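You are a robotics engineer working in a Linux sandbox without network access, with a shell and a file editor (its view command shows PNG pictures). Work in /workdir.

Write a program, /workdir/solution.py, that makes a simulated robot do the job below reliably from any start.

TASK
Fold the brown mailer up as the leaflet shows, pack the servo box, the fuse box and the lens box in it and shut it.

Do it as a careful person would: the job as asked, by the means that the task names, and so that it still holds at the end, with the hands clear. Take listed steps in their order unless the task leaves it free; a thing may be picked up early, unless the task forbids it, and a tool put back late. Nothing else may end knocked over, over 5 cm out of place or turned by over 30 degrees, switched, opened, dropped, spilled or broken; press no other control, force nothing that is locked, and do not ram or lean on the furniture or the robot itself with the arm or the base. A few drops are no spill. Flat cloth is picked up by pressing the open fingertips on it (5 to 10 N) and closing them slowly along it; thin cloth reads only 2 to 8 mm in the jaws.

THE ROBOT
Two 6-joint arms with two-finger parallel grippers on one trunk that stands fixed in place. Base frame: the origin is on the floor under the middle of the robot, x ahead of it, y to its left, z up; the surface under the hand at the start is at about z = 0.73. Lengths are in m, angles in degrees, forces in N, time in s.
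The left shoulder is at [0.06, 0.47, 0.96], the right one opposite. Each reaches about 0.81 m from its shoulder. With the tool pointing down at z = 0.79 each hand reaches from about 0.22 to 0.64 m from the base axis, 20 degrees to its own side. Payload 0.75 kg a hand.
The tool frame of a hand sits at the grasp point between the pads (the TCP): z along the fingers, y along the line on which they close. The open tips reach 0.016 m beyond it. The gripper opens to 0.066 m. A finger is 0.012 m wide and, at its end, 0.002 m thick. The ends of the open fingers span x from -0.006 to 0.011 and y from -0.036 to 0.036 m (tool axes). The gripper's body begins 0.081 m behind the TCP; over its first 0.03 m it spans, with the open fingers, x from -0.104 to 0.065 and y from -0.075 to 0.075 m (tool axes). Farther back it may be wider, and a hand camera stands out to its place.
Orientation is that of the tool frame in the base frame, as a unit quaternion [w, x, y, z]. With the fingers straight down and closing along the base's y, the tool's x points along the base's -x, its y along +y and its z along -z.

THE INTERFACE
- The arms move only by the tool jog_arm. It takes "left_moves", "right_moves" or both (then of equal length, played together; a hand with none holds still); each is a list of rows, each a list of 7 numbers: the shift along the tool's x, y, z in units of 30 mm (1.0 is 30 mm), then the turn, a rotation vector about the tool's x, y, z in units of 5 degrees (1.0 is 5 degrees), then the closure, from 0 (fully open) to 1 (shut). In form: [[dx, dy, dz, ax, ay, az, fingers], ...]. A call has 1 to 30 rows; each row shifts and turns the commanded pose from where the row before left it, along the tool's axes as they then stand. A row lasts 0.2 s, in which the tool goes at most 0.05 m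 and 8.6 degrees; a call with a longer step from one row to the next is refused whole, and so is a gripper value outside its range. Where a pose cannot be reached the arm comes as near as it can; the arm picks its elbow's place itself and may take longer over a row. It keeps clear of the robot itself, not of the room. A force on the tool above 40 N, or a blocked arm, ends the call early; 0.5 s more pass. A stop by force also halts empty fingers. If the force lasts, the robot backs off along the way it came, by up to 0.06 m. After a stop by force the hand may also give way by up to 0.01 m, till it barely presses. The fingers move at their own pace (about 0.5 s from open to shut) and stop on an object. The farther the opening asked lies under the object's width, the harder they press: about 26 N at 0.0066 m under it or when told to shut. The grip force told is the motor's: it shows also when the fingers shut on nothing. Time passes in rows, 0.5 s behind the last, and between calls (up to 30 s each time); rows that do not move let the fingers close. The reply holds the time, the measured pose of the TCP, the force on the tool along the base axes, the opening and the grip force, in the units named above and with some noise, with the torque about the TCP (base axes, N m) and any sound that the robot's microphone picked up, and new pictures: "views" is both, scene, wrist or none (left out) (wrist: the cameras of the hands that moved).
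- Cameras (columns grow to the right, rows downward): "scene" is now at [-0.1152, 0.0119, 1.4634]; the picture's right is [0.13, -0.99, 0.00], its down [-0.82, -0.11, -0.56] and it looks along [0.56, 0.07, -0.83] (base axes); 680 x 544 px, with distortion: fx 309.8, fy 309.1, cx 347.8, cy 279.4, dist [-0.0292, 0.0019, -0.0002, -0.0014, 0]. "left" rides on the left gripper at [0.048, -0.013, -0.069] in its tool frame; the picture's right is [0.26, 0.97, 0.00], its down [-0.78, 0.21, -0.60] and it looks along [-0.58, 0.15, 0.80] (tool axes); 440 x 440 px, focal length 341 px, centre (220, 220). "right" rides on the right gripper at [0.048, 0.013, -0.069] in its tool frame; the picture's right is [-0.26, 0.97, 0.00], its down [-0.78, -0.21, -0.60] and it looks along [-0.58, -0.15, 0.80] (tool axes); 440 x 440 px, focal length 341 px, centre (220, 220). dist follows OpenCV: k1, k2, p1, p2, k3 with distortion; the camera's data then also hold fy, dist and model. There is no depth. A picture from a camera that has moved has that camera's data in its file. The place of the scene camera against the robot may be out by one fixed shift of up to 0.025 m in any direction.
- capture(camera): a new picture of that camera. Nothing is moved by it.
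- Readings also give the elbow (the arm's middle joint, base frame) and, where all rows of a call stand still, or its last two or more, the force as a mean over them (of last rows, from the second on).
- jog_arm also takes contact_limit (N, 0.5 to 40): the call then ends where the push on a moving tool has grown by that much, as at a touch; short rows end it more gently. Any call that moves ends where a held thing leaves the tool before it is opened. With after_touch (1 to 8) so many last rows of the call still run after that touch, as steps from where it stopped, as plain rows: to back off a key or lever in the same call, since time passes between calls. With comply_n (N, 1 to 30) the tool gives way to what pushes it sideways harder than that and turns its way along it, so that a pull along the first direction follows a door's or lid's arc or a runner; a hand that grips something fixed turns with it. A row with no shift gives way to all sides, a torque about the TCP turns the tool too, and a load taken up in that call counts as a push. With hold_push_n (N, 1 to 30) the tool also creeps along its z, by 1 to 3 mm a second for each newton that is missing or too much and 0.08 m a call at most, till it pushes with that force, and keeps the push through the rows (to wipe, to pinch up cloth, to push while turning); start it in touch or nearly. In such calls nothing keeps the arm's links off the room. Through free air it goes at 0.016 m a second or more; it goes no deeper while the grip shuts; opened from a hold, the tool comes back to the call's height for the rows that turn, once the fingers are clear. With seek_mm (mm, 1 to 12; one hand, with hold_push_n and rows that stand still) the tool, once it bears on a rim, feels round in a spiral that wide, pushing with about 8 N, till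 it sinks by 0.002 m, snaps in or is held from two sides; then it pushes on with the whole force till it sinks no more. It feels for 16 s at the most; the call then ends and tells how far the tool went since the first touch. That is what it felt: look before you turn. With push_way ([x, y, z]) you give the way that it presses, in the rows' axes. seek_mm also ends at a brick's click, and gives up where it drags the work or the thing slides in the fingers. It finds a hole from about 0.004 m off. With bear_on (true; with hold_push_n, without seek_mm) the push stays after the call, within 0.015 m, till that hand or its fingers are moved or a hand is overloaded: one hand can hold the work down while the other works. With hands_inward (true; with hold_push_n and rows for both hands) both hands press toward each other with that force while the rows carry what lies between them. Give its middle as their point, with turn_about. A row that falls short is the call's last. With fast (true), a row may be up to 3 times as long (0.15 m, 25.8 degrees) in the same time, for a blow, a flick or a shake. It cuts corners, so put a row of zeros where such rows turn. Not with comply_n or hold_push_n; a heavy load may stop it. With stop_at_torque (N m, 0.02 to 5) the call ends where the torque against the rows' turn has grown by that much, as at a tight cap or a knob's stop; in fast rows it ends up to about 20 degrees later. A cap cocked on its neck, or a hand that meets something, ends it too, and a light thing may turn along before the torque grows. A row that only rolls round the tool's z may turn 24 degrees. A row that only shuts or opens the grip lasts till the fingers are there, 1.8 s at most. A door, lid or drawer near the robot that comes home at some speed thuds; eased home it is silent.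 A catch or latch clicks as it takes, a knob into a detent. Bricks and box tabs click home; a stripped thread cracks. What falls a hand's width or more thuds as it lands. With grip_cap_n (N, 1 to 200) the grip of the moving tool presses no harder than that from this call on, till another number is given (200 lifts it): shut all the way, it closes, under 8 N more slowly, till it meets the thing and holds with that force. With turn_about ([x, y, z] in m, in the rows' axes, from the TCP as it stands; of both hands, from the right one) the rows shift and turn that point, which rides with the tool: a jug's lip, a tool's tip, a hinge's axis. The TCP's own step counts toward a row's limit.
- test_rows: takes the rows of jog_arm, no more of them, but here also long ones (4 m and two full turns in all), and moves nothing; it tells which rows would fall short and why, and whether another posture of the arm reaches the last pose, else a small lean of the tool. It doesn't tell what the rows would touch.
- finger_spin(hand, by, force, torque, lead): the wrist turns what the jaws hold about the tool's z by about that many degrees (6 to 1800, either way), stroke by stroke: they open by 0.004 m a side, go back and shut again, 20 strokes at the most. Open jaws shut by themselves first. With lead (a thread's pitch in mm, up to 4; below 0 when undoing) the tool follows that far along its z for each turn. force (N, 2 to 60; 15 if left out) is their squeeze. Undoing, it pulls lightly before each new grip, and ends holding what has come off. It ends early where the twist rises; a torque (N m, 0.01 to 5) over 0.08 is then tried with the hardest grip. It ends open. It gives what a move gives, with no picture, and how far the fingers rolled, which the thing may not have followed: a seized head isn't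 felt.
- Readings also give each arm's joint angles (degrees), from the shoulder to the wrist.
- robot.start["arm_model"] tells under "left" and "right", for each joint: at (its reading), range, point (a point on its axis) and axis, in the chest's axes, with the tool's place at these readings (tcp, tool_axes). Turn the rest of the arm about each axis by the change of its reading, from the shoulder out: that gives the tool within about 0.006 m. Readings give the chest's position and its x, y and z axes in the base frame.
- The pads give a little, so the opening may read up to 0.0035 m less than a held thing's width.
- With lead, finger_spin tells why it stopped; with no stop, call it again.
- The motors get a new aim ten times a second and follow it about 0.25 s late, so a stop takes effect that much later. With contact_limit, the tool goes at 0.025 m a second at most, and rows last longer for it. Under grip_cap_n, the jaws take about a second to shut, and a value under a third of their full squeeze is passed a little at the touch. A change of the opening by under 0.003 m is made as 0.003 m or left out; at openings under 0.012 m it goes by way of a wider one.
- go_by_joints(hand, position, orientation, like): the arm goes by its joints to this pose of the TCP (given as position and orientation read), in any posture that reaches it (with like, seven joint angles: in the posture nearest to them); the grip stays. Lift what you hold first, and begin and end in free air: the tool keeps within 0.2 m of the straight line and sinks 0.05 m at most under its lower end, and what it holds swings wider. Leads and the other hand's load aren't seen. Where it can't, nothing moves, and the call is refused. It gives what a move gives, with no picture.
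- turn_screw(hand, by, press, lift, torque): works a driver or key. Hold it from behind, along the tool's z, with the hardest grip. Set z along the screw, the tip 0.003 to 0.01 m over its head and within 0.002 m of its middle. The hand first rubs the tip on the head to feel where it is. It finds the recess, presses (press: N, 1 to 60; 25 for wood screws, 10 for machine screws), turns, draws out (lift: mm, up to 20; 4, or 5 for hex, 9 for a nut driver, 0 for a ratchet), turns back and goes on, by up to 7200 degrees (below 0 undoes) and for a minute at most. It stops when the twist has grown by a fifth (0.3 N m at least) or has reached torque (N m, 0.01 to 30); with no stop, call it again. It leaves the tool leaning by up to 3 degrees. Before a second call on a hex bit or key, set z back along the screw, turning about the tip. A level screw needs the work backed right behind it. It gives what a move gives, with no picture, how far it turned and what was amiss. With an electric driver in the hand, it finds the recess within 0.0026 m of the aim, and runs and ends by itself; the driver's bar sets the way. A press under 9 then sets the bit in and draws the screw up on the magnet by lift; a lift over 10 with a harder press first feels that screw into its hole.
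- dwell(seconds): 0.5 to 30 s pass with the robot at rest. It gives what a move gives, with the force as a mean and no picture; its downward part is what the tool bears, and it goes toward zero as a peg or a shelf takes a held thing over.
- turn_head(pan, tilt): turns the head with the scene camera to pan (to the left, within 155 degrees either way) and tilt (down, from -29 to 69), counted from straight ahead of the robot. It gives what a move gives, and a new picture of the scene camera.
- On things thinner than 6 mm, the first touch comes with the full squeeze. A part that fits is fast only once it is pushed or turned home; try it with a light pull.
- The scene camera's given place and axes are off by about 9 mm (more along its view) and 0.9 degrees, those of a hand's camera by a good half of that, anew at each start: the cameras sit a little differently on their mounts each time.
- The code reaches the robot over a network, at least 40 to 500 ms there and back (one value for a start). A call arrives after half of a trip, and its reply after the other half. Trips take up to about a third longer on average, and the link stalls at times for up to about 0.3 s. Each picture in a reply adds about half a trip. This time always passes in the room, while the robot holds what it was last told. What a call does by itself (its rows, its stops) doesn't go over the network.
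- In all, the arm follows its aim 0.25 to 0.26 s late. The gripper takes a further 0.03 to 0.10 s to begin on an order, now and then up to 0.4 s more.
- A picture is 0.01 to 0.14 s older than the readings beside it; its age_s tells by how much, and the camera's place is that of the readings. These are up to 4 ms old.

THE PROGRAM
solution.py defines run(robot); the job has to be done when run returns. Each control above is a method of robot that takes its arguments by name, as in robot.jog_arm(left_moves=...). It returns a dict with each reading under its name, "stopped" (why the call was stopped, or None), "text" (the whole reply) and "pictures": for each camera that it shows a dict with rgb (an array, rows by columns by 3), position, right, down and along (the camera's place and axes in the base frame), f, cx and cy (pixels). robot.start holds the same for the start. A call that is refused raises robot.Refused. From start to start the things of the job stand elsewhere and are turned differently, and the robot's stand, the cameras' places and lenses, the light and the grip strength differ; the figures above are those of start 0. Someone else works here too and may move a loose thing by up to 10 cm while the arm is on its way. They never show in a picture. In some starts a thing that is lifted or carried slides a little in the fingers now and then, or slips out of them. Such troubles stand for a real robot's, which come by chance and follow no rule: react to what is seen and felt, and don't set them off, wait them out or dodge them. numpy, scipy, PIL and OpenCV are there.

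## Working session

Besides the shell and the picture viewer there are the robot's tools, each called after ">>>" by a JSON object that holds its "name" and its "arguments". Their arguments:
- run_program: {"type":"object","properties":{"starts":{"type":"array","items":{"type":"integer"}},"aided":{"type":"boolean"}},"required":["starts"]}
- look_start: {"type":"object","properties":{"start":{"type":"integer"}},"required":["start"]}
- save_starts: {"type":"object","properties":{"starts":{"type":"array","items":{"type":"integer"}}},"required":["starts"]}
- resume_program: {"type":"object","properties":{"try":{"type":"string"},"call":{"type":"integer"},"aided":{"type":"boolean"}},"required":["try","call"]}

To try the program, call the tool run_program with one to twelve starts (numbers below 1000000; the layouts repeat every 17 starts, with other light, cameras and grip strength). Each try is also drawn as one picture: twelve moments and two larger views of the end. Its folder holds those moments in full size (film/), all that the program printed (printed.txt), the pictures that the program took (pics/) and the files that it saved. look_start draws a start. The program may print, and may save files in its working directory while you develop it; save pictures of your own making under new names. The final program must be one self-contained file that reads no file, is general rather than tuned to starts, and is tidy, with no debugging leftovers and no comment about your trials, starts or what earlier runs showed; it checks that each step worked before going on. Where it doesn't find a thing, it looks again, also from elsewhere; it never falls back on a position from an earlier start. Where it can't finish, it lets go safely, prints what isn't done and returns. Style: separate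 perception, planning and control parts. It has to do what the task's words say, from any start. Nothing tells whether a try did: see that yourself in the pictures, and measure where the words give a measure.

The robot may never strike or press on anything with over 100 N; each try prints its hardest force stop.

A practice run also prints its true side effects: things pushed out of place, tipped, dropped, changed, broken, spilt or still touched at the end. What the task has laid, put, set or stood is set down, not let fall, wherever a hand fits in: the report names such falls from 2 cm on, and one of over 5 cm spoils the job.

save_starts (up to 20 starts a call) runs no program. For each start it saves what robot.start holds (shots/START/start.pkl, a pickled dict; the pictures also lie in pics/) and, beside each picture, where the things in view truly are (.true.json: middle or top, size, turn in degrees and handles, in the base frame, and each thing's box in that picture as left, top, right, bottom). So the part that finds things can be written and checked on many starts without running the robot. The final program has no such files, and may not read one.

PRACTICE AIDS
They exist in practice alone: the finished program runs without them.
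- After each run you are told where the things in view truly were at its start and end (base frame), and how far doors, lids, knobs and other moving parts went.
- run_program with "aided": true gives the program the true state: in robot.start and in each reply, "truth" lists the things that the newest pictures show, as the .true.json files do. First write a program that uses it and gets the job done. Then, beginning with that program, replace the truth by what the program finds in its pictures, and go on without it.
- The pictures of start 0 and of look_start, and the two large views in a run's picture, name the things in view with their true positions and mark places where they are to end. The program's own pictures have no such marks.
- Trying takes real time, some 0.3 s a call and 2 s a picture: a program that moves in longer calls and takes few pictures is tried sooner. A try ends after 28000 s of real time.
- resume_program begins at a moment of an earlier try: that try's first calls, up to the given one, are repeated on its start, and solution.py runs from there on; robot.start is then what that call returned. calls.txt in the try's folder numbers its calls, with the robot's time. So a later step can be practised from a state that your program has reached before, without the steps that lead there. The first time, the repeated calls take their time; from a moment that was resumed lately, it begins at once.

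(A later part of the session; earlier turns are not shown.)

```bash
cd /workdir; F='s/lock_side\///; s/fold_wall\///; s/ lfe=[0-9]*//; s/ lbe=[0-9]*//; s/ rfe=[0-9]*//; s/ rbe=[0-9]*//; s/ f=[0-9]* b=[0-9]*//'; dev/L 093_start6 489 530 200 | grep -E "fold_wall|near|While"| sed "$F" | cut -c1-130; echo; dev/L 094_start13 499 540 200 | grep -E "fold_wall|near|While"| sed "$F"| cut -c1-130
```

```text
#504 approach/travel l:-8,171,80 e-1,0,-1 F1,-2,4 w33.8/0 | M372,11,0 lo=51 lt=57 li=51 ri=24
#506 LOOK approach left 1.1s dP4.9,3.0,0.3~2(78)! ri=27~1(24)! 
#507 approach l:-1,155,24 e-1,-1,-0 F-4,3,3 w33.8/0 | M372,11,0 lo=51 lt=57 li=51 ri=24
#508 land l:-0,151,29 e-1,1,-1 F-1,2,-5 w33.8/0 | M372,11,0 lo=51 lt=57 li=51 ri=24
#509 push_wall l:2,138,42 e-0,-5,3 F-0,1,-5 w33.8/0 | M372,11,0 lo=65 lt=57 li=51 ri=24
#510 push_wall l:3,129,48 e-2,-6,3 F-0,1,-4 w33.8/0 | M372,11,0 lo=76 lt=57 li=51 ri=24
#511 push_wall l:5,118,53 e-2,-6,3 F-4,5,2 w33.6/0 | M372,11,0 lo=86 lt=57 li=51 ri=24
#512 push_wall l:8,113,54 e-1,-1,0 F-4,10,2 w32.9/0 | M372,10,0 lo=90 lt=57 li=51 ri=24
#513 push_wall l:3,114,54 e-5,3,-8 F1,4,-5 w33.1/0 | M372,10,0,t1 lo=90 lt=57 li=51 ri=24
#514 push_wall l:3,113,54 e-6,6,-10 F-4,13,5 w32.4/0 | M372,9,0,t1 lo=90 lt=57 li=51 ri=24
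#515 push_wall l:3,113,55 e-6,7,-10 F-5,13,3 w32.4/0 | M372,9,0,t1 lo=90 lt=57 li=51 ri=24
#516 push_wall l:3,114,56 e-5,8,-10 F-5,13,3 w32.4/0 | M372,9,0,t1 lo=90 lt=57 li=51 ri=24
#517 push_wall l:5,114,57 e-3,9,-9 F-6,11,4 w32.9/0 | M373,9,0,t1 lo=90 lt=57 li=51 ri=24
#518 push_wall l:6,114,57 e-1,10,-7 F-6,11,2 w32.9/0 | M374,9,-1,t1 lo=90 lt=57 li=51 ri=24
#519 push_wall l:15,110,55 e7,16,2 F-9,15,16 w33.1/0 | M380,4,-3 lo=91 lt=57 li=51 ri=24
#520 push_wall l:22,101,54 e14,14,13 F-10,18,24 w34.3/0 | M384,-6,-4 lo=91 lt=57 li=51
#521 push_wall l:26,96,55 e18,13,27 F2,-2,2 w36.8/0 | M388,-12,-4 lo=91 lt=57 li=51 !! stopped in row 5 (left hand): the force on 
While trying to lock the left wall: a move was cut short (stopped in row 5 (left hand): the force on the tool passed its limit at 

#510 approach/travel r:-25,-90,130 e-15,79,50 F1,1,2 w33.8/0 | M375,-26,-1 li=18 rt=33 ri=80
#511 approach/travel r:-9,-173,76 e-1,-0,-1 F1,2,2 w33.8/0 | M375,-26,-1 ro=47 rt=33 ri=80
#513 LOOK approach right 1.3s dP3.5,2.3,0.3 rt=25~2(33)! FALSE ri=88~2(80)! FALSE 
#514 approach r:-3,-159,20 e-2,-2,-2 F-4,-3,4 w33.8/0 | M375,-26,-1 ro=47 rt=33 ri=80
#515 land r:-1,-150,27 e-2,-1,-2 F-1,-2,-4 w33.8/0 | M375,-26,-1 ro=52 rt=33 ri=80
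#516 push_wall r:1,-138,40 e-0,6,2 F0,-2,-5 w33.8/0 | M375,-26,-1 ro=65 rt=33 ri=80
#517 push_wall r:3,-130,47 e-1,6,2 F-0,-2,-6 w33.6/0 | M375,-26,-2 ro=74 rt=33 ri=80
#518 push_wall r:4,-118,53 e-2,7,2 F-4,-6,2 w33.6/0 | M375,-26,-2 ro=87 rt=33 ri=80
#519 push_wall r:7,-114,54 e-2,0,-1 F-7,-12,5 w33.0/0 | M375,-26,-1 ro=90 rt=33 ri=80
#520 push_wall r:7,-113,57 e-2,-1,-5 F1,-7,-4 w33.0/0 | M375,-26,-2,t1 ro=90 rt=33 ri=80
#521 push_wall r:5,-112,57 e-4,-3,-9 F-5,-16,4 w32.3/0 | M375,-25,-2,t1 ro=90 rt=33 ri=80
#522 push_wall r:5,-111,58 e-4,-4,-8 F-5,-14,3 w32.8/0 | M374,-24,-2,t1 ro=90 rt=33 ri=80
#523 push_wall r:6,-112,57 e-2,-7,-10 F-3,-11,3 w33.2/0 | M374,-24,-3 ro=90 rt=33 ri=80
#524 push_wall r:6,-113,58 e-2,-8,-8 F-4,-9,2 w33.4/0 | M374,-24,-3 ro=90 rt=33 ri=80
#525 push_wall r:7,-113,58 e-1,-9,-6 F-6,-11,5 w33.2/0 | M374,-24,-3 ro=90 rt=33 ri=80
#526 push_wall r:15,-110,58 e7,-12,8 F-12,-16,22 w34.0/0 | M379,-21,0 ro=90 rt=34 ri=80
#527 push_wall r:22,-102,58 e14,-16,17 F0,2,2 w37.2/0 | M385,-12,1 ro=91 rt=36 ri=79 !! stopped in row 5 (right hand): the force o
While trying to lock the right wall: a move was cut short (stopped in row 5 (right hand): the force on the tool passed its limit a
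```

```bash
cd /workdir; ls src; wc -l src/*.py; cat src/n_job.py
```

```text
a_geom.py
b_model.py
c_belief.py
d_table.py
f_plan.py
g_poses.py
h_layout.py
k_control.py
m_skills.py
n_job.py
   171 src/a_geom.py
   119 src/b_model.py
   490 src/c_belief.py
    86 src/d_table.py
   236 src/f_plan.py
   261 src/g_poses.py
   192 src/h_layout.py
   207 src/k_control.py
   387 src/m_skills.py
   555 src/n_job.py
  2704 total


# ----------------------------------------------------------------------------
# The job, step by step
# ----------------------------------------------------------------------------

class Job(Boxes):

    @property
    def lead(self):
        return lead_hand(self.bay)

    @property
    def helper(self):
        return OTHER[self.lead]

    def steps(self):
        return [("find the mailer and calibrate the arms", self.get_bearings),
                ("lay the blank out within reach", self.lay_out),
                ("lift the edges of the side walls", self.lift_side_edges),
                ("raise the back wall", self.raise_back),
                ("raise the front wall", self.raise_front),
                ("turn the ears in", self.turn_ears),
                ("fold and lock one side wall", self.fold_first_side),
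                ("fold and lock the other side wall", self.fold_second_side),
                ("pack the boxes", self.pack_boxes),
                ("bend the tuck and the wings", self.bend_flaps),
                ("shut the lid", self.shut_lid)]

    def reach_fold(self, hinge, least, act, tries=3):
        self.ensure(f"fold the {hinge} part", lambda: self.belief.knows(hinge) and self.belief.fold(hinge) >= least, act, tries)

    def get_bearings(self):
        for hand in SIDE:
            self.rig.jump(hand, home(hand))
        for head in (None, (0, 56), (12, 62), (-12, 50)):
            if head:
                self.rig.call("turn_head", pan=head[0], tilt=head[1])
            view = self.view("scene")
            fit = search_mailer(self.belief, view)
            self.bay = survey_bay(fit.belief, view) if trusted(fit) and fit.score > 40 else None
            if self.bay:
                break
        else:
            raise Failure("the mailer and its bay are not to be seen")
        self.belief.adopt(fit.belief)
        self.ensure("calibrate the arms", lambda: all(self.belief.spread(ZEROS[hand])[3:].max() < 0.012 for hand in SIDE),
                    lambda: self.calibrate(CALIBRATION_VIEWS))
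        self.bay = survey_bay(self.belief, self.view("scene")) or self.bay

    def calibrate(self, views):
        """Learns the arms' and cameras' errors by looking at the flat blank in many attitudes."""
        for hand in SIDE:
            for *angles, (u, v), distance in views:
                pose = vantage_near(self.obstacles(hand), self.belief.point(u, SIDE[hand] * v, 0), distance, *angles)
                if pose is not None:
                    with contextlib.suppress(NoWay):
                        self.travel(hand, pose, hold=2)
                        self.look(hand, slip=0)
                        self.belief.adopt(fit_fingers(self.belief, self.last_views[hand]))
            self.go_home(hand)

    def lay_out(self):
        flat, upright = work_places(self.bay)

        def make_room():
            self.make_room(swept_room(self.belief, flat) + work_room(self.bay, flat, FLAT_WORK_ROOM),
                           work_room(self.bay, upright, UPRIGHT_WORK_ROOM))

        def tow():
            make_room()
            self.tow(flat)

        self.ensure("tow the blank", lambda: lies_at(self.belief, flat, 8 * MM, 3), tow, tries=5)
        self.calibrate(WORKING_VIEWS)
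        self.belief.end_calibration()
        make_room()

    def nip(self, hand, nip):
        """Spans a low panel with the jaws and rolls the hand over the inner finger, which creases the panel up."""
        rig = self.rig

        def pose(roll, opening=FULL_OPENING):
            return nip_pose(self.belief, nip, roll, opening)

        def pinching(rolls):
            return [pose(roll, rig.opening(hand))._replace(grip=1.0) for roll in rolls]

        self.approach(hand, lambda: shifted(pose(NIP_LEVEL), 8 * MM * Z), back=0.04)
        with self.folding({nip.panel: (self.belief.fold(nip.panel) + 13, 9)}):
            rig.land(hand, pose(NIP_LEVEL))
            rig.press(hand, nip.push, nip.finger)
            level = np.degrees(np.arcsin(unit(rig.tip(hand, -nip.finger) - rig.tip(hand, nip.finger))[2])) - 0.7
            rig.go(hand, pose(NIP_LEVEL, FULL_OPENING - (nip.gap + 3) * MM), hold=1)
            rig.go(hand, *pinching([level]), hold=5, grip_cap_n=nip.squeeze)
            span = rig.opening(hand)
            rig.go(hand, *pinching(np.linspace(level, nip.roll, 7)[1:]), step_angle=8.3, hold=2, grip_cap_n=nip.squeeze)
            if rig.opening(hand) > 0.85 * span:
                rig.exert(hand, -Z * nip.push * 0.7, nip.finger)
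                rig.go(hand, *pinching(nip.roll - vec(7, 15, 22)), grip_cap_n=6)
                off = shifted(pose(nip.roll - 22), 3 * MM * Z)
            else:
                off = shifted(rig.goal(hand), 8 * MM * Z)._replace(grip=grip_for(rig.opening(hand) / MM + 10))
            rig.exert(hand, 0)
            rig.go(hand, off, shifted(pose(8), 0.018 * Z), step_angle=5, **FREE_GRIP)
        self.measure(hand, [nip.panel], least=1)

    def lift_edge(self, hand, part, least):
        def act():
            self.go_home(OTHER[hand])
            self.nip(hand, nip_for(hand, part))

        self.reach_fold(nip_for(hand, part).panel, least, act, tries=5)

    def lift_side_edges(self):
        for hand in (self.helper, self.lead):
            self.lift_edge(hand, "inner", 17)

    def raise_back(self):
        hand, wing = self.lead, self.lead + " wing"

        def by_the_wing():
            self.lift_edge(hand, "wing", 13)
            self.anchor(self.helper)
            with self.folding({"back": (48, 15), "lid": (1, 3), "tuck": (0, 2), wing: (15, 8)}):
                self.swing_back_up(hand)
            self.measure(hand, ["back", "lid", wing])

        def by_the_tuck():
            self.anchor(self.helper)
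            with self.folding({"back": (80, 6), "lid": (1, 3), "tuck": (0, 3)}):
                self.bend(hand, "back", 146, lambda angle: back_push_pose(self.belief, hand, angle), "tuck", 1.25, 20)
            self.measure(hand, ["back", "lid", "tuck"])

        self.reach_fold("back", 30, by_the_wing)
        self.reach_fold("back", 76, by_the_tuck)

    def swing_back_up(self, hand):
        """Slides a finger under a wing, grips it, and swings the lid and the back wall up by it."""
        rig = self.rig

        def hold(back, grip=1.0):
            return wing_hold_pose(self.belief, hand, back, grip)

        self.approach(hand, lambda: scoop_pose(self.belief, hand, 145))
        rig.go(hand, scoop_pose(self.belief, hand, 112), hold(0, 0.0), step=0.006)
        rig.go(hand, *(hold(0, grip) for grip in np.linspace(0.1, 0.9, 9)))
        rig.go(hand, hold(0), hold=3, grip_cap_n=14)
        for angles in (np.linspace(8, 102, 12), np.linspace(92, 60, 4)):
            rig.go(hand, *map(hold, angles), step=0.012)
        rig.grip(hand, 0.6, **FREE_GRIP)
        rig.back_out(hand, 0.05)

    def put_in_place(self):
        """Brings the mailer to the place where its walls are folded, or at least near it."""
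        place = work_places(self.bay)[1]
        move = self.drag if self.lead + " outer" in self.belief.settled else self.tow
        try:
            self.ensure("tow the mailer", lambda: lies_at(self.belief, place, 12 * MM, 4), lambda: move(place))
        except Failure:
            if not lies_at(self.belief, place, 30 * MM, 10):
                raise

    def keep_in_place(self, hand):
        self.put_in_place()
        self.anchor(hand)

    def raise_front(self):
        hand, nip = self.lead, nip_for(self.lead, "front")

        def lift():
            self.keep_in_place(self.helper)
            self.nip(hand, nip_for(hand, "flat front") if self.belief.fold("front") < 7 else nip)

        def curl():
            self.keep_in_place(self.helper)
            with self.folding({"front": (80, 8)}):
                self.curl_front(hand, nip)
            self.retire(hand)
            self.measure(hand, ["front"])

        room = work_room(self.bay, work_places(self.bay)[1], UPRIGHT_WORK_ROOM)
        self.go_home(hand)
        self.make_room(room, room)
        self.reach_fold("front", 22, lift, tries=6)
        self.reach_fold("front", 62, curl)

    def curl_front(self, hand, nip):
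        """Turns the nipped front wall right over with the outer finger, so that it stays up."""
        rig, inward, finger = self.rig, self.belief.axes @ X, TIP - 0.02 * nip.finger * Y

        def pose(angle):
            return curl_pose(self.belief, nip, start, angle)

        start = self.belief.fold("front")
        self.approach(hand, lambda: shifted(pose(start), -6 * MM * inward))
        rig.exert(hand, 3 * inward, at=finger)
        rig.go(hand, pose(start), hold=1)
        angles = [start] + [angle for angle in (43, 64, 90, 111, 139) if angle > start + 4]
        for first, last in zip(angles, angles[1:]):
            force = 4 * inward if last <= 90 else 5 * inner_normal(self.belief, "front", {"front": last})
            rig.exert(hand, force, at=finger)
            rig.go(hand, *map(pose, np.linspace(first, last, 4)[1:]), step=0.005)
        rig.wait(10)
        rig.exert(hand, 0)
        rig.go(hand, *map(pose, (125, 110, 95, 80)), shifted(pose(76), -6 * MM * inward), step=0.008)

    def turn_ear(self, hand, wall, least=80):
        ear = f"{hand} {wall} ear"

        def act():
            if not self.rig.pressing(OTHER[hand]):
                self.go_home(hand)
                self.keep_in_place(OTHER[hand])
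            with self.folding({ear: (88, 8), wall: (66, 5)}):
                self.bend(hand, ear, 150 if wall == "front" else 157, lambda angle: ear_push_pose(self.belief, hand, wall, angle), ear, 2.0, 10)
            self.measure(hand, [ear, wall])

        self.reach_fold(ear, least, act)

    def turn_ears(self):
        for hand, wall in itertools.product((self.lead, self.helper), ("back", "front")):
            self.turn_ear(hand, wall)

    def lies_low(self, hand):
        return self.belief.fold(hand + " outer") < 28

    def fold_first_side(self):
        def lift():
            for hand, wall in itertools.product((self.lead, self.helper), ("back", "front")):
                self.turn_ear(hand, wall, 70)
            self.put_in_place()
            self.bear_on(self.helper, lambda: floor_hold_pose(self.belief, self.helper), 14)
            self.lift_wall(self.lead)

        self.lock_side(self.lead, lift, self.stand_walls)

    def fold_second_side(self):
        def lift():
            self.clamp(self.lead)
            for wall in ("back", "front"):
                self.turn_ear(self.helper, wall, 82)
            self.put_in_place()
            self.clamp(self.lead)
            self.lift_wall(self.helper)

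        self.lock_side(self.helper, lift, self.clamp)

    def lock_side(self, hand, lift, steady):
        """Folds a side wall, while the other hand steadies the mailer, till both its tabs are heard to click home."""
        clicks = self.rig.clicks

        def locked():
            return self.rig.clicks >= clicks + 2

        def act():
            if self.lies_low(hand):
                lift()
            with self.folding({"front": (UPRIGHT, 2), "back": (UPRIGHT, 2)}):
                steady(OTHER[hand])
                self.fold_wall(hand)
                if not locked():
                    raise Failure("the wall's tabs have not caught")

        self.ensure(f"lock the {hand} wall", locked, act, tries=5)
        self.belief.settle(locked_folds(hand))
        self.let_go()

    def stand_walls(self, hand):
        """Holds front and back wall upright, and the mailer down, by bearing on the two ears of a side."""
        rig, walls = self.rig, ("front", "back")
        ears = {ear: (self.belief.fold(ear) - 3, 4) for ear in side_ears(hand)}

        def standing():
            return vec(*map(self.belief.fold, walls))

        def pose(angles):
            return shifted(ear_span_pose(landed, hand, angles, start), offset)

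        self.approach(hand, lambda: shifted(ear_span_pose(self.belief, hand, standing(), standing()), 8 * MM * Z), back=0.01)
        landed, start, offset = self.belief.copy(), standing(), -rig.lag(hand) * (1, 1, 0)
        rig.go(hand, pose(start), step=0.004)
        rig.press(hand, 14)
        asked, change = start, UPRIGHT + vec(3, -1) - start
        for tolerance in (2.5, 2.5, 3, 4):
            with self.folding({**ears, "front": (UPRIGHT, 5), "back": (UPRIGHT, 5)}):
                rig.go(hand, *map(pose, np.linspace(asked, asked + change, 2 + int(np.abs(change).max() / 2))), hold=3)
            self.measure(OTHER[hand], walls, least=1)
            asked, change = asked + change, UPRIGHT - standing()
            if np.abs(change).max() < tolerance:
                return
            if np.abs(change).max() > 15:
                break
        raise Failure("the front and back walls do not stand upright")

    def fold_wall(self, hand):
        """Rolls a half-raised side wall over the ears and presses its tabs home; else it springs back."""
        def start(gap=0):
            pose, normal = wall_pose(self.belief, hand, rolling_keys(self.belief, hand)[0])
            return shifted(pose, -gap * normal)

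        self.approach(hand, lambda: start(8 * MM), back=0.04)
        sprung_back = dict(zip(wall_hinges(hand), ((48, 10), (35, 25), (35, 15))))
        with self.folding({**sprung_back, **{ear: (90, 4) for ear in side_ears(hand)}}):
            sink = np.clip(0.7 * self.rig.lag(hand)[2], -2 * MM, 5 * MM)
            self.rig.land(hand, shifted(start(), -sink * Z))
            self.push_wall(hand, rolling_keys(self.belief, hand), hold=1, sink=sink)
            self.pinch_wall(hand)
            self.lock_wall(hand)

    def push_wall(self, hand, keys, hold=0, sink=0):
        """Takes the finger that bears on a side wall through some rows of key values, at first lower by `sink`."""
        def pose(at):
            pose, normal = wall_pose(self.belief, hand, between_keys(keys, at))
            return shifted(pose, -Z * np.interp(at, (3.5, 5), (sink, 0))), normal

        for at in np.arange(0.5, len(keys) - 0.9, 0.5):
            self.rig.exert(hand, between_keys(keys, at)[-1] * pose(at)[1], at=TIP + 0.018 * SIDE[hand] * Y)
            self.rig.go(hand, *(pose(at - less / 8)[0] for less in (3, 2, 1, 0)), step=0.008, hold=hold)

    def lift_wall(self, hand):
        def start():
            return wall_pose(self.belief, hand, lifting_keys(self.belief, hand)[0])[0]

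        self.approach(hand, lambda: shifted(start(), 0.014 * SIDE[hand] * self.belief.axes @ Y), back=0)
        keys = lifting_keys(self.belief, hand)
        with self.folding(dict(zip(wall_hinges(hand), ((50, 8), (keys[0, 1] + 2, 4), (keys[0, 2] + 5, 6))))):
            self.rig.go(hand, start(), step=0.008)
            self.push_wall(hand, keys)
        self.retire(hand, 0.04)
        self.measure(hand, wall_hinges(hand), least=1)
        if self.lies_low(hand):
            raise Failure("the wall has not come up")

    def pinch_wall(self, hand):
        """Pinches a rolled wall together, which brings its tabs over their slots."""
        def pinch(opening):
            return wall_pinch_pose(self.belief, hand, opening)

        self.rig.exert(hand, 2 * Z)
        self.rig.go(hand, *map(pinch, (28, 22)), step=0.003)
        self.rig.go(hand, pinch(18)._replace(grip=1.0), hold=1)
        self.rig.go(hand, pinch(9.4)._replace(grip=1.0), step=0.003, hold=3)
        for pull in (3, 6):
            if self.rig.opening(hand) > 10.5 * MM:
                self.rig.exert(hand, pull * (Z + SIDE[hand] * self.belief.axes @ Y))
                self.rig.go(hand, self.rig.goal(hand), hold=5)
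        if not 5 * MM < self.rig.opening(hand) < 12 * MM:
            raise Failure("the wall has not rolled over")
        self.rig.press(hand, 10)

    def lock_wall(self, hand):
        """Presses a pinched wall down, first by letting the jaws slide along its faces and then from the top."""
        rig = self.rig
        for force in (18, 28, 8):
            rig.exert(hand, -force * Z)
            rig.go(hand, rig.goal(hand), hold=3, grip_cap_n=17)
        rig.exert(hand, 0)
        rig.grip(hand, grip_for(30), **FREE_GRIP)
        rig.back_out(hand, 0.07, step=0.015)
        rig.go(hand, over_wall_pose(self.belief, hand, 0, 87.5, 76, 2.5), hold=2)
        rig.land(hand, over_wall_pose(self.belief, hand, 0, 87.5, 64, 2.5))
        rig.press(hand, 22)
        rig.wait(1)
        rig.press(hand, 0)
        rig.shift(hand, 0.015 * Z)

    def clamp(self, hand):
        """Holds the mailer by a locked side wall."""
        if not self.rig.grips(hand):
            self.approach(hand, lambda: over_wall_pose(self.belief, hand, 10, 89.7, 75, 26), back=0.01)
            self.rig.land(hand, over_wall_pose(self.belief, hand, 10, 89.7, 35, 26), step=0.015)
            self.rig.grip(hand, 1.0, hold=4)
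            self.rig.press(hand, 8)

    def drag(self, place):
        """Slides the mailer to a place by the side wall that was locked first."""
        rig, hand = self.rig, self.lead
        self.go_home(self.helper)
        self.clamp(hand)
        rig.press(hand, 0)
        end = carried(rig.goal(hand), self.belief.x[POSE], place)
        self.belief.reset(POSE, place, (6 * MM, 6 * MM, 0.05))
        rig.go(hand, end, step=0.008, step_angle=2, hold=2)
        rig.press(hand, 8)
        self.look(hand)

    def pack(self, name):
        def act():
            plan = best_transfer(self.grasps(name), slot(self.belief, name), self.both_obstacles(without=name), True)
            if plan:
                self.transfer(name, *plan, inside=True)
            else:
                self.park([name], Zones(swept_room(self.belief, self.belief.x[POSE])))

        self.ensure(f"pack the {name} box", lambda: is_packed(self.belief, self.box(name)), act, tries=6)

    def pack_boxes(self):
        self.look(slip=2 * MM)
        self.put_in_place()
        for name in SLOTS:
            self.pack(name)

    def hold_inside(self, hand):
        """Holds the mailer down by the packed box on the hand's side."""
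        def pose():
            return inside_hold_pose(self.belief, hand, self.boxes["fuse" if hand == "left" else "servo"])

        if not self.rig.pressing(hand):
            self.go_home(OTHER[hand])
            self.travel(hand, shifted(pose(), 8 * MM * Z - 0.085 * pose().axes[:, 2]))
            self.rig.go(hand, shifted(pose(), 8 * MM * Z))
            self.rig.land(hand, pose())
            self.rig.press(hand, 15)

    def leave_inside(self, hand):
        if self.rig.pressing(hand):
            self.rig.exert(hand, 0)
            self.rig.shift(hand, 5 * MM * Z)
            self.rig.back_out(hand, 0.085)

    def bend_flaps(self):
        def bend(hand, hinge, rest, move):
            def act():
                self.leave_inside(hand)
                self.hold_inside(OTHER[hand])
                with self.folding({hinge: (rest, 15), "lid": (self.belief.fold("lid"), 3)}):
                    move(hand)
                self.measure(hand, [hinge, "lid"])

            self.reach_fold(hinge, 0.82 * rest, act)

        bend(self.helper, "tuck", 60, self.bend_tuck)
        for hand in (self.helper, self.lead):
            bend(hand, hand + " wing", 103, self.bend_wing)
        self.go_home(self.lead)
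        self.leave_inside(self.helper)

    def bend_tuck(self, hand):
        rig = self.rig

        def pose(angle, grip=1.0):
            return tuck_hold_pose(self.belief, hand, angle, grip)

        self.approach(hand, lambda: pose(self.belief.fold("tuck"), 0.6))
        rig.grip(hand, 1.0, hold=4, grip_cap_n=14)
        rig.go(hand, *map(pose, np.linspace(self.belief.fold("tuck"), 105, 13)), step_angle=5)
        rig.wait(6)
        rig.go(hand, *map(pose, np.linspace(105, 68, 5)), step_angle=5)
        rig.grip(hand, 0.7, **FREE_GRIP)
        rig.back_out(hand, 0.07)

    def bend_wing(self, hand):
        """Folds a wing right over and pinches it to the lid, so that it springs back no farther than square."""
        rig, wing = self.rig, hand + " wing"

        def pose(angle):
            return wing_pose(self.belief, hand, angle)

        def normal(angle):
            return inner_normal(self.belief, wing, {wing: angle})

        self.approach(hand, lambda: shifted(pose(self.belief.fold(wing)), -0.01 * normal(self.belief.fold(wing))), 0.04)
        angles = [self.belief.fold(wing)] + [a for a in (30, 60, 90, 115, 140) if a > self.belief.fold(wing) + 5]
        for first, last in zip(angles, angles[1:]):
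            force = 3 * normal(last - 10) * ((0.3, 1, 0) if last > 120 else 1)
            rig.exert(hand, force, at=TIP + 0.025 * SIDE[hand] * Y)
            rig.go(hand, *map(pose, np.linspace(first, last, 5)[1:]), step=0.006)
        rig.exert(hand, 0)
        rig.go(hand, pose(160), pose(175)._replace(grip=1.0), hold=4, grip_cap_n=9)
        rig.wait(10)
        rig.go(hand, *map(pose, (160, 140, 120, 100, 80)), step=0.008, **FREE_GRIP)
        rig.back_out(hand, 0.04)

    def hold_wall(self, hand):
        self.bear_on(hand, lambda: wall_hold_pose(self.belief, hand), 18, -SIDE[hand])

    def shut_lid(self):
        hand = self.nearest_hand()

        def crease():
            self.hold_wall(OTHER[hand])
            with self.folding({"lid": (49, 10), "tuck": (60, 8)}):
                self.crease_lid(hand)
            self.measure(hand, ["lid", "tuck"])

        def shut():
            self.reach_fold("lid", 35, crease)
            self.hold_wall(OTHER[hand])
            with self.folding({"lid": (88, 12), "tuck": (90, 4), "left wing": (103, 4), "right wing": (103, 4)}):
                self.tuck_in(hand)
            self.go_home(OTHER[hand])
            self.measure(hand, ["lid"])

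        self.reach_fold("lid", 86, shut)

    def crease_lid(self, hand):
        """Draws the lid forward by the root of its tuck and holds it there till its crease has set."""
        rig = self.rig

        def pose(lid, tuck):
            return crease_pose(self.belief, hand, lid, tuck)

        def short_of_tuck():
            return shifted(pose(self.belief.fold("lid"), self.belief.fold("tuck")), -8 * MM * inner_normal(self.belief, "tuck", {}))

        self.approach(hand, short_of_tuck, back=0.02)
        rig.go(hand, pose(self.belief.fold("lid"), self.belief.fold("tuck")), step=0.004)
        angles = [self.belief.fold("lid")] + [a for a in (12, 25, 40, 55, 68, 78) if a > self.belief.fold("lid") + 3]
        for first, last in zip(angles, angles[1:]):
            along, _, across = self.belief.frames({"lid": last})["lid"][0].T
            rig.exert(hand, 2.7 * across - 4 * along)
            rig.go(hand, pose((first + last) / 2, 72), pose(last, 72), step=0.008)
        rig.wait(10)
        rig.exert(hand, 0)
        rig.go(hand, pose(65, 65), pose(52, 60), pose(40, 55), step=0.008)
        self.retire(hand, 0.02)

    def tuck_in(self, hand):
        """Squeezes the tuck under the lid, steers it in behind the front wall, and presses the lid down."""
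        rig, s = self.rig, SIDE[hand]

        def angles(at):
            keys = [(self.belief.fold("lid"), self.belief.fold("tuck")), (53, 78), (54, 96), (55, 113), (62, 114), (70, 107)]
            return between_keys(keys, at)

        def pose(at):
            return straddle_pose(self.belief, hand, *angles(at))

        self.approach(hand, lambda: shifted(pose(0), 8 * MM * Z), back=0.02)
        for at in np.arange(0.5, 5.1, 0.5):
            folds = dict(zip(("lid", "tuck"), angles(at)))
            rig.exert(hand, min(3, 1 + at) * inner_normal(self.belief, "tuck", folds)
                      + np.interp(at, (0, 3, 5), (0, 1, 2.5)) * inner_normal(self.belief, "lid", folds))
            rig.go(hand, pose(at - 0.25), pose(at), step=0.005, step_angle=3)
        rig.exert(hand, -3 * Z, at=TIP + 0.025 * s * Y)
        rig.go(hand, lid_press_pose(self.belief, hand, 71, 46, -24), lid_press_pose(self.belief, hand, 72), step_angle=3)
        rig.go(hand, *(lid_press_pose(self.belief, hand, lid) for lid in (78, 84, 91)), step=0.005)
        rig.press(hand, 6, s)
        rig.wait(10)
        self.retire(hand)


def run(robot):
    job = Job(robot)
    steps = job.steps()
    try:
        while steps:
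            steps[0][1]()
            steps.pop(0)
        print("The mailer is folded, packed and shut.")
    except Failure as failure:
        print(f"Stopped: {failure}. Not done: {'; '.join(name for name, _ in steps)}.")
    with contextlib.suppress(Failure):
        job.let_go()
```

```bash
cd /workdir; cat src/g_poses.py
```

```text
def pushing_pose(belief, hinge, angle, spot, axes, grip=1.0, finger=0, panel=None, folds=None):
    """The pose whose fingers hold a hinge at an angle by bearing on a panel's outer face.

    The fingertip is near `spot` (flat u, v in mm); where the finger's flank would meet the panel first,
    the hand stands back by that much.
    """
    panel = panel or hinge
    rotation, shift = belief.frames({**(folds or {}), hinge: angle})[panel]
    pose = at_tip(rotation @ vec(*spot, 0) * MM + shift, axes, grip, finger)
    flat = (finger_cloud(pose, finger) - shift) @ rotation
    intrusion = flat[beside_panel(panel, flat) < 1.5 * MM, 2].max(initial=0)
    return pose._replace(position=pose.position - intrusion * rotation[:, 2])


def inner_normal(belief, panel, folds):
    return belief.frames(folds)[panel][0][:, 2]


def anchor_pose(belief, hand):
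    """Both open fingers on a flat side wall, which keeps the blank from sliding and from turning."""
    u = np.clip(284 - belief.point(0, SIDE[hand] * 180, 0)[0] / MM, 0, 38)
    return at_tip(belief.point(u, SIDE[hand] * 151, 5), belief.axes @ attitude(hand, 32, 0, -90), grip_for(min(66, 104 - 2 * u)))


TowHold = namedtuple("TowHold", "panel u v angles")


def towing_pose(belief, hand, hold):
    """The fingertips together on a flat panel; the hand's attitude does not follow the mailer's."""
    return at_tip(belief.point(hold.u, SIDE[hand] * hold.v, 5), attitude(hand, *hold.angles), 0.94)


def carried(pose, start, end):
    """Where a hand that grips the mailer goes when that goes from one place to another."""
    return shifted(swung(pose, vec(*start[:2], 0), Z, np.degrees(end[2] - start[2])), vec(*(end - start)[:2], 0))


def towed(pose, start, end):
    """Where a hand goes when the spot under its fingertips goes with the mailer from one place to another."""
    spot = (pose.position + pose.axes @ TIP - vec(*start[:2], 0)) * (1, 1, 0)
    return shifted(pose, vec(*(end - start)[:2], 0) + turn(Z, end[2] - start[2]) @ spot - spot)


Nip = namedtuple("Nip", "panel spot finger tilt roll gap push squeeze")
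NIP_LEVEL = -3.6  # the roll at which one finger stands on the card and the other just bears on the table


def nip_for(hand, part):
    """How a hand creases up a flat panel; `finger` is the one that stands on the card."""
    s = SIDE[hand]
    return {"inner": Nip(hand + " inner", (0, 216 * s), -s, 0, 42, 5, 15, 6),
            "wing": Nip(hand + " wing", (184, 132.4 * s), -s, -28, 33, 8, 15, 6),
            "flat front": Nip("front", (-115.7, -35 * s), s, -12, 28, 3.5, 19, 11),
            "front": Nip("front", (-115.7, -35 * s), s, -25, 40, 3.5, 19, 12)}[part]


def nip_axes(outward, nip, roll):
    closing = -nip.finger * outward
    upright = np.array([np.cross(closing, -Z), closing, -Z]).T
    return rot(np.cross(outward, Z), roll) @ rot(closing, nip.tilt) @ upright


def tilt_rise(nip):
    """How much higher the middle of a tilted fingertip is than its lower corner."""
    return 5.75 * MM * abs(np.sin(np.radians(nip.tilt)))


def nip_pose(belief, nip, roll, opening=FULL_OPENING):
    """One finger stands on the card behind a hinge, the other at the panel's edge; a roll lifts that edge."""
    outward = belief.axes @ PANELS[nip.panel].outward
    foot = belief.point(*nip.spot, 3.3) - (FULL_OPENING - nip.gap * MM) * outward
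    rise = tilt_rise(nip) + 2.5 * MM * np.sin(np.radians(roll))
    return at_tip(foot + Z * rise, nip_axes(outward, nip, roll), grip_for(opening / MM), nip.finger)


def curl_pose(belief, nip, start, angle):
    """The outer finger of the nip, turning the front wall over from the angle `start`."""
    inward = belief.axes @ X
    roll, tilt, under = (np.interp(angle, (55, 90), ends)
                         for ends in ((0, -12), (nip.tilt, -18), (59 * np.sin(np.radians(start)) - 4, 21)))
    downward, nip = rot(belief.axes @ Y, max(angle, 84 + roll)) @ inward, nip._replace(tilt=tilt)
    point = belief.point(*nip.spot, 0, "front", {"front": angle}) + under * MM * downward
    grip = np.interp(angle, (min(start, 70), 80), (0, 0.5))
    return at_tip(point + Z * tilt_rise(nip), nip_axes(-inward, nip, roll), grip, -nip.finger)


def scoop_pose(belief, hand, v):
    """The hand leaning over, its lower finger on the table, to slide under a wing."""
    s = SIDE[hand]
    return at_tip(belief.point(184, s * v, 4.5), belief.axes @ attitude(hand, 52), 0.0, s)


def wing_hold_pose(belief, hand, back, grip=1.0):
    """The hand holding a wing while the back wall, and the lid with it, stand at an angle."""
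    s, wing, along = SIDE[hand], hand + " wing", scoop_pose(belief, hand, 0).axes[:, 2]
    closing = -unit(np.cross(along, belief.axes @ rot(-Y, back) @ X))
    folds = {"back": back, wing: np.degrees(np.arctan(np.tan(np.radians(36)) * np.cos(np.radians(back))))}
    axes = np.array([np.cross(closing, along), closing, along]).T
    pose = at_tip(belief.point(184, s * 110, 1.5, wing, folds), axes, grip, s)
    hinge = belief.point(184, s * 82, 1.5, wing, folds), belief.frames(folds)[wing][0] @ PANELS[wing].axis
    return swung(pose, *hinge, np.interp(back, (50, 100), (0, -12)))


def back_push_pose(belief, hand, angle):
    """Shut fingers turning the back wall by the tuck."""
    axes = belief.axes @ attitude(hand, np.interp(angle, (95, 135), (45, 20)))
    return pushing_pose(belief, "back", angle, (np.interp(angle, (60, 130), (235, 248)), SIDE[hand] * 55), axes, panel="tuck")


def ear_push_pose(belief, hand, wall, angle):
    """Shut fingers turning an ear in; that first draws its wall upright, and then pushes it back out."""
    share, pushed_out = angle / 150, 90 if wall in belief.settled else 68
    dragged = np.interp(angle, (0, 40, 90, 150), (belief.fold(wall), 90, 90, pushed_out))
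    if wall == "front":
        u, angles = -77, (45 - 5 * share, 3 + 10 * share, -25)
    else:
        u, angles = 85, (53 - 10 * share, -1 - 32 * share, 40)
    axes = belief.axes @ attitude(hand, *angles)
    return pushing_pose(belief, f"{hand} {wall} ear", angle, (u, SIDE[hand] * 128), axes, folds={wall: dragged})


UPRIGHT = 88  # the angle of front and back wall at which a side wall rolls freely over their ears


def floor_hold_pose(belief, hand):
    """The fingertips together on the floor, clear of the far side wall's swing."""
    return at_tip(belief.point(-4, SIDE[hand] * 22, 5), belief.axes @ attitude(hand, 15, -10, -90), 0.94)


def ear_span_pose(belief, hand, walls, start):
    """The fingers lying across the sloping tops of a side's two ears, like the keystone of an arch.

    Their opening then sets the angles `walls` of front and back wall, which stood at `start` when the fingers landed.
    """
    s, along = SIDE[hand], np.interp(np.mean(start), (60, 74), (45, 37))
    folds = dict(zip(("front", "back"), walls))
    front, back = (belief.point(way * (130.8 - 0.635 * along), s * (89.7 + along), 1.5, f"{hand} {wall} ear", folds)
                   for way, wall in zip((-1, 1), folds))
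    run, _, rise = belief.axes.T @ (back - front)
    axes = belief.axes @ attitude(hand, 62, -np.degrees(np.arctan2(rise, run)), 90)
    return Pose((front + back) / 2 - axes @ vec(10.6, 0, 7) * MM, axes, grip_for(np.hypot(run, rise) / MM - 12.4))


WALL_LIFTING = (  # outer, top and inner fold; the finger's reach past the inner hinge; lean, pitch, spin; opening; u; push
    (0, 0, 20, 48, 44, 0, 90, 40, 8, 0),
    (2, 3, 42, 48, 47, 0, 90, 40, 8, 1),
    (8, 6, 50, 46, 54, 0, 90, 40, 8, 1),
    (13, 7, 44, 22, 54, 0, 90, 40, 0, 1),
    (24, 7, 36, 19, 48, 0, 90, 40, 0, 2),
    (48, 8, 34, 20, 45, 0, 90, 40, 0, 2),
    (88, 8, 34, 22, 40, 0, 90, 40, 0, 2),
    (62, 4, 28, 22, 42, 0, 90, 40, 0, 1),
    (40, 0, 20, 22, 44, 0, 90, 40, 0, 0))
WALL_ROLLING = (
    (90, 6, 34, 1, 12, -19, 180, 34, 8, 3),
    (91, 40, 38, 1, 8, -22, 180, 34, 8, 9),
    (91, 68, 38, 3, 3, -24, 180, 34, 8, 7),
    (91, 88, 42, 7, 0, -24, 180, 34, 8, 4),
    (90, 94, 48, 27, 0, -24, 180, 38, 8, 2),
    (90, 96, 60, 52, 0, -24, 180, 38, 8, 1))


def wall_hinges(hand):
    return [f"{hand} {part}" for part in ("outer", "top", "inner")]


def side_ears(hand):
    return [f"{hand} front ear", f"{hand} back ear"]


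def locked_folds(hand):
    """The angles at which a locked side wall holds itself, its ears and the walls that they hang on."""
    return dict(zip(wall_hinges(hand) + side_ears(hand) + ["front", "back"], (90, 86, 94, 90, 90, 89, 90)))


def lifting_keys(belief, hand):
    """Key values for sliding a finger under a side wall's edge, swinging the wall up and letting it spring back."""
    keys = np.array(WALL_LIFTING, float)
    keys[0, :3] = [belief.fold(name) for name in wall_hinges(hand)] - vec(0, 0, 3)
    keys[1:7, :3] = np.maximum(keys[1:7, :3], keys[0, :3] + (0, 0, 12))
    return keys


def rolling_keys(belief, hand):
    """Key values for pushing a half-raised side wall upright and rolling it over its ears.

    A wall that is curled already is pushed by its outer panel and then by its top strip.
    """
    folds, keys = vec(*map(belief.fold, wall_hinges(hand))), np.array(WALL_ROLLING, float)
    keys[:4, 1:3] = np.maximum(keys[:4, 1:3], folds[1:])
    if folds[1:].sum() > 70:
        keys[:4, 3] = -11, -2, -1, -1
    rising = np.repeat(keys[:1], 2, 0)
    rising[:, :3] = folds, (folds + keys[0, :3]) / 2
    slope = rising[:, 0] + np.minimum(rising[:, 1:3].sum(1), 35)
    for column, values in zip((4, 5, 6), ((36, 26, 17, 12), (-3, -8, -14, -19), (115, 135, 160, 180))):
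        rising[:, column] = np.interp(slope, (60, 75, 100, 130), values)
    return np.vstack([rising, keys])


def wall_pose(belief, hand, keys):
    """The finger that lifts a side wall or rolls it over its ears, and the direction in which it pushes."""
    *angles, reach, lean, pitch, spin, opening, u, _ = keys
    folds, s = dict(zip(wall_hinges(hand), angles)), SIDE[hand]
    panel, axes = wall_hinges(hand)[np.searchsorted((-6.7, 0), reach)], belief.axes @ attitude(hand, lean, pitch, spin)
    pose = pushing_pose(belief, panel, folds[panel], (u, s * (159 + reach)), axes, grip_for(opening), s, folds=folds)
    return off_table(pose, 1.5 * MM), inner_normal(belief, panel, folds)


def over_wall_pose(belief, hand, u, v, z, opening):
    return at_tip(belief.point(u, SIDE[hand] * v, z), belief.axes @ attitude(hand, 0, -24, 180), grip_for(opening))


def wall_pinch_pose(belief, hand, opening):
    """The jaws round a rolled side wall at this opening, the outer finger at the outer wall."""
    return over_wall_pose(belief, hand, 8, 94.5 - opening / 2, 12, opening)


def inside_hold_pose(belief, hand, box):
    """Shut fingers on a packed box, which holds the mailer down."""
    spot = box.place + belief.axes @ vec(*{"left": (-6, -10), "right": (8, 8)}[hand], 0) * MM
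    return at_tip(spot + Z * (BOX_HEIGHT + 2 * MM), belief.axes @ attitude(hand, 0, -29, 180))


def wall_hold_pose(belief, hand):
    """One finger on top of a side wall, the hand leaning out of the lid's way."""
    s = SIDE[hand]
    return at_tip(belief.point(0, s * 89.5, 62.3), belief.axes @ attitude(hand, 55), 0.55, -s)


def tuck_hold_pose(belief, hand, angle, grip=1.0):
    point = belief.point(256, SIDE[hand] * 58, 1.5, "tuck", {"tuck": angle})
    return at_tip(point, belief.axes @ attitude(hand, 72, -angle, -90), grip)


def wing_pose(belief, hand, angle):
    """One finger behind the lid, the other folding a wing toward it."""
    s, opening = SIDE[hand], np.interp(angle, (0, 100, 120, 140, 160, 175), (52, 48, 41, 30, 19, 9))
    axes = belief.axes @ attitude(hand, 70, 0, -90)
    return pushing_pose(belief, hand + " wing", angle, (172, s * 120), axes, grip_for(opening), s)


def crease_pose(belief, hand, lid, tuck):
    """The fingers on the root of the tuck, drawing the lid forward."""
    share = np.clip((lid + tuck - 60) / 116, 0, 1)
    axes = belief.axes @ attitude(hand, 35 - 28 * share, -5 - 44 * share)
    return pushing_pose(belief, "tuck", tuck, (238.5, -SIDE[hand] * 30), axes, 0.94, folds={"lid": lid})


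def straddle_pose(belief, hand, lid, tuck, reach=31):
    """One finger on the tuck and one on the lid, astride their crease."""
    s, opening = SIDE[hand], 2 * reach * np.cos(np.radians(tuck / 2)) + 3.3
    axes = belief.axes @ attitude(hand, 12, 90 - lid - tuck / 2, 90)
    return pushing_pose(belief, "tuck", tuck, (225.5 + reach, -s * 30), axes, grip_for(opening), -s, folds={"lid": lid})


def lid_press_pose(belief, hand, lid, opening=52, pitch=-12):
    s, axes = SIDE[hand], belief.axes @ attitude(hand, 12, pitch, 90)
    return pushing_pose(belief, "lid", lid, (194.5, -s * 30), axes, grip_for(opening), s)
```

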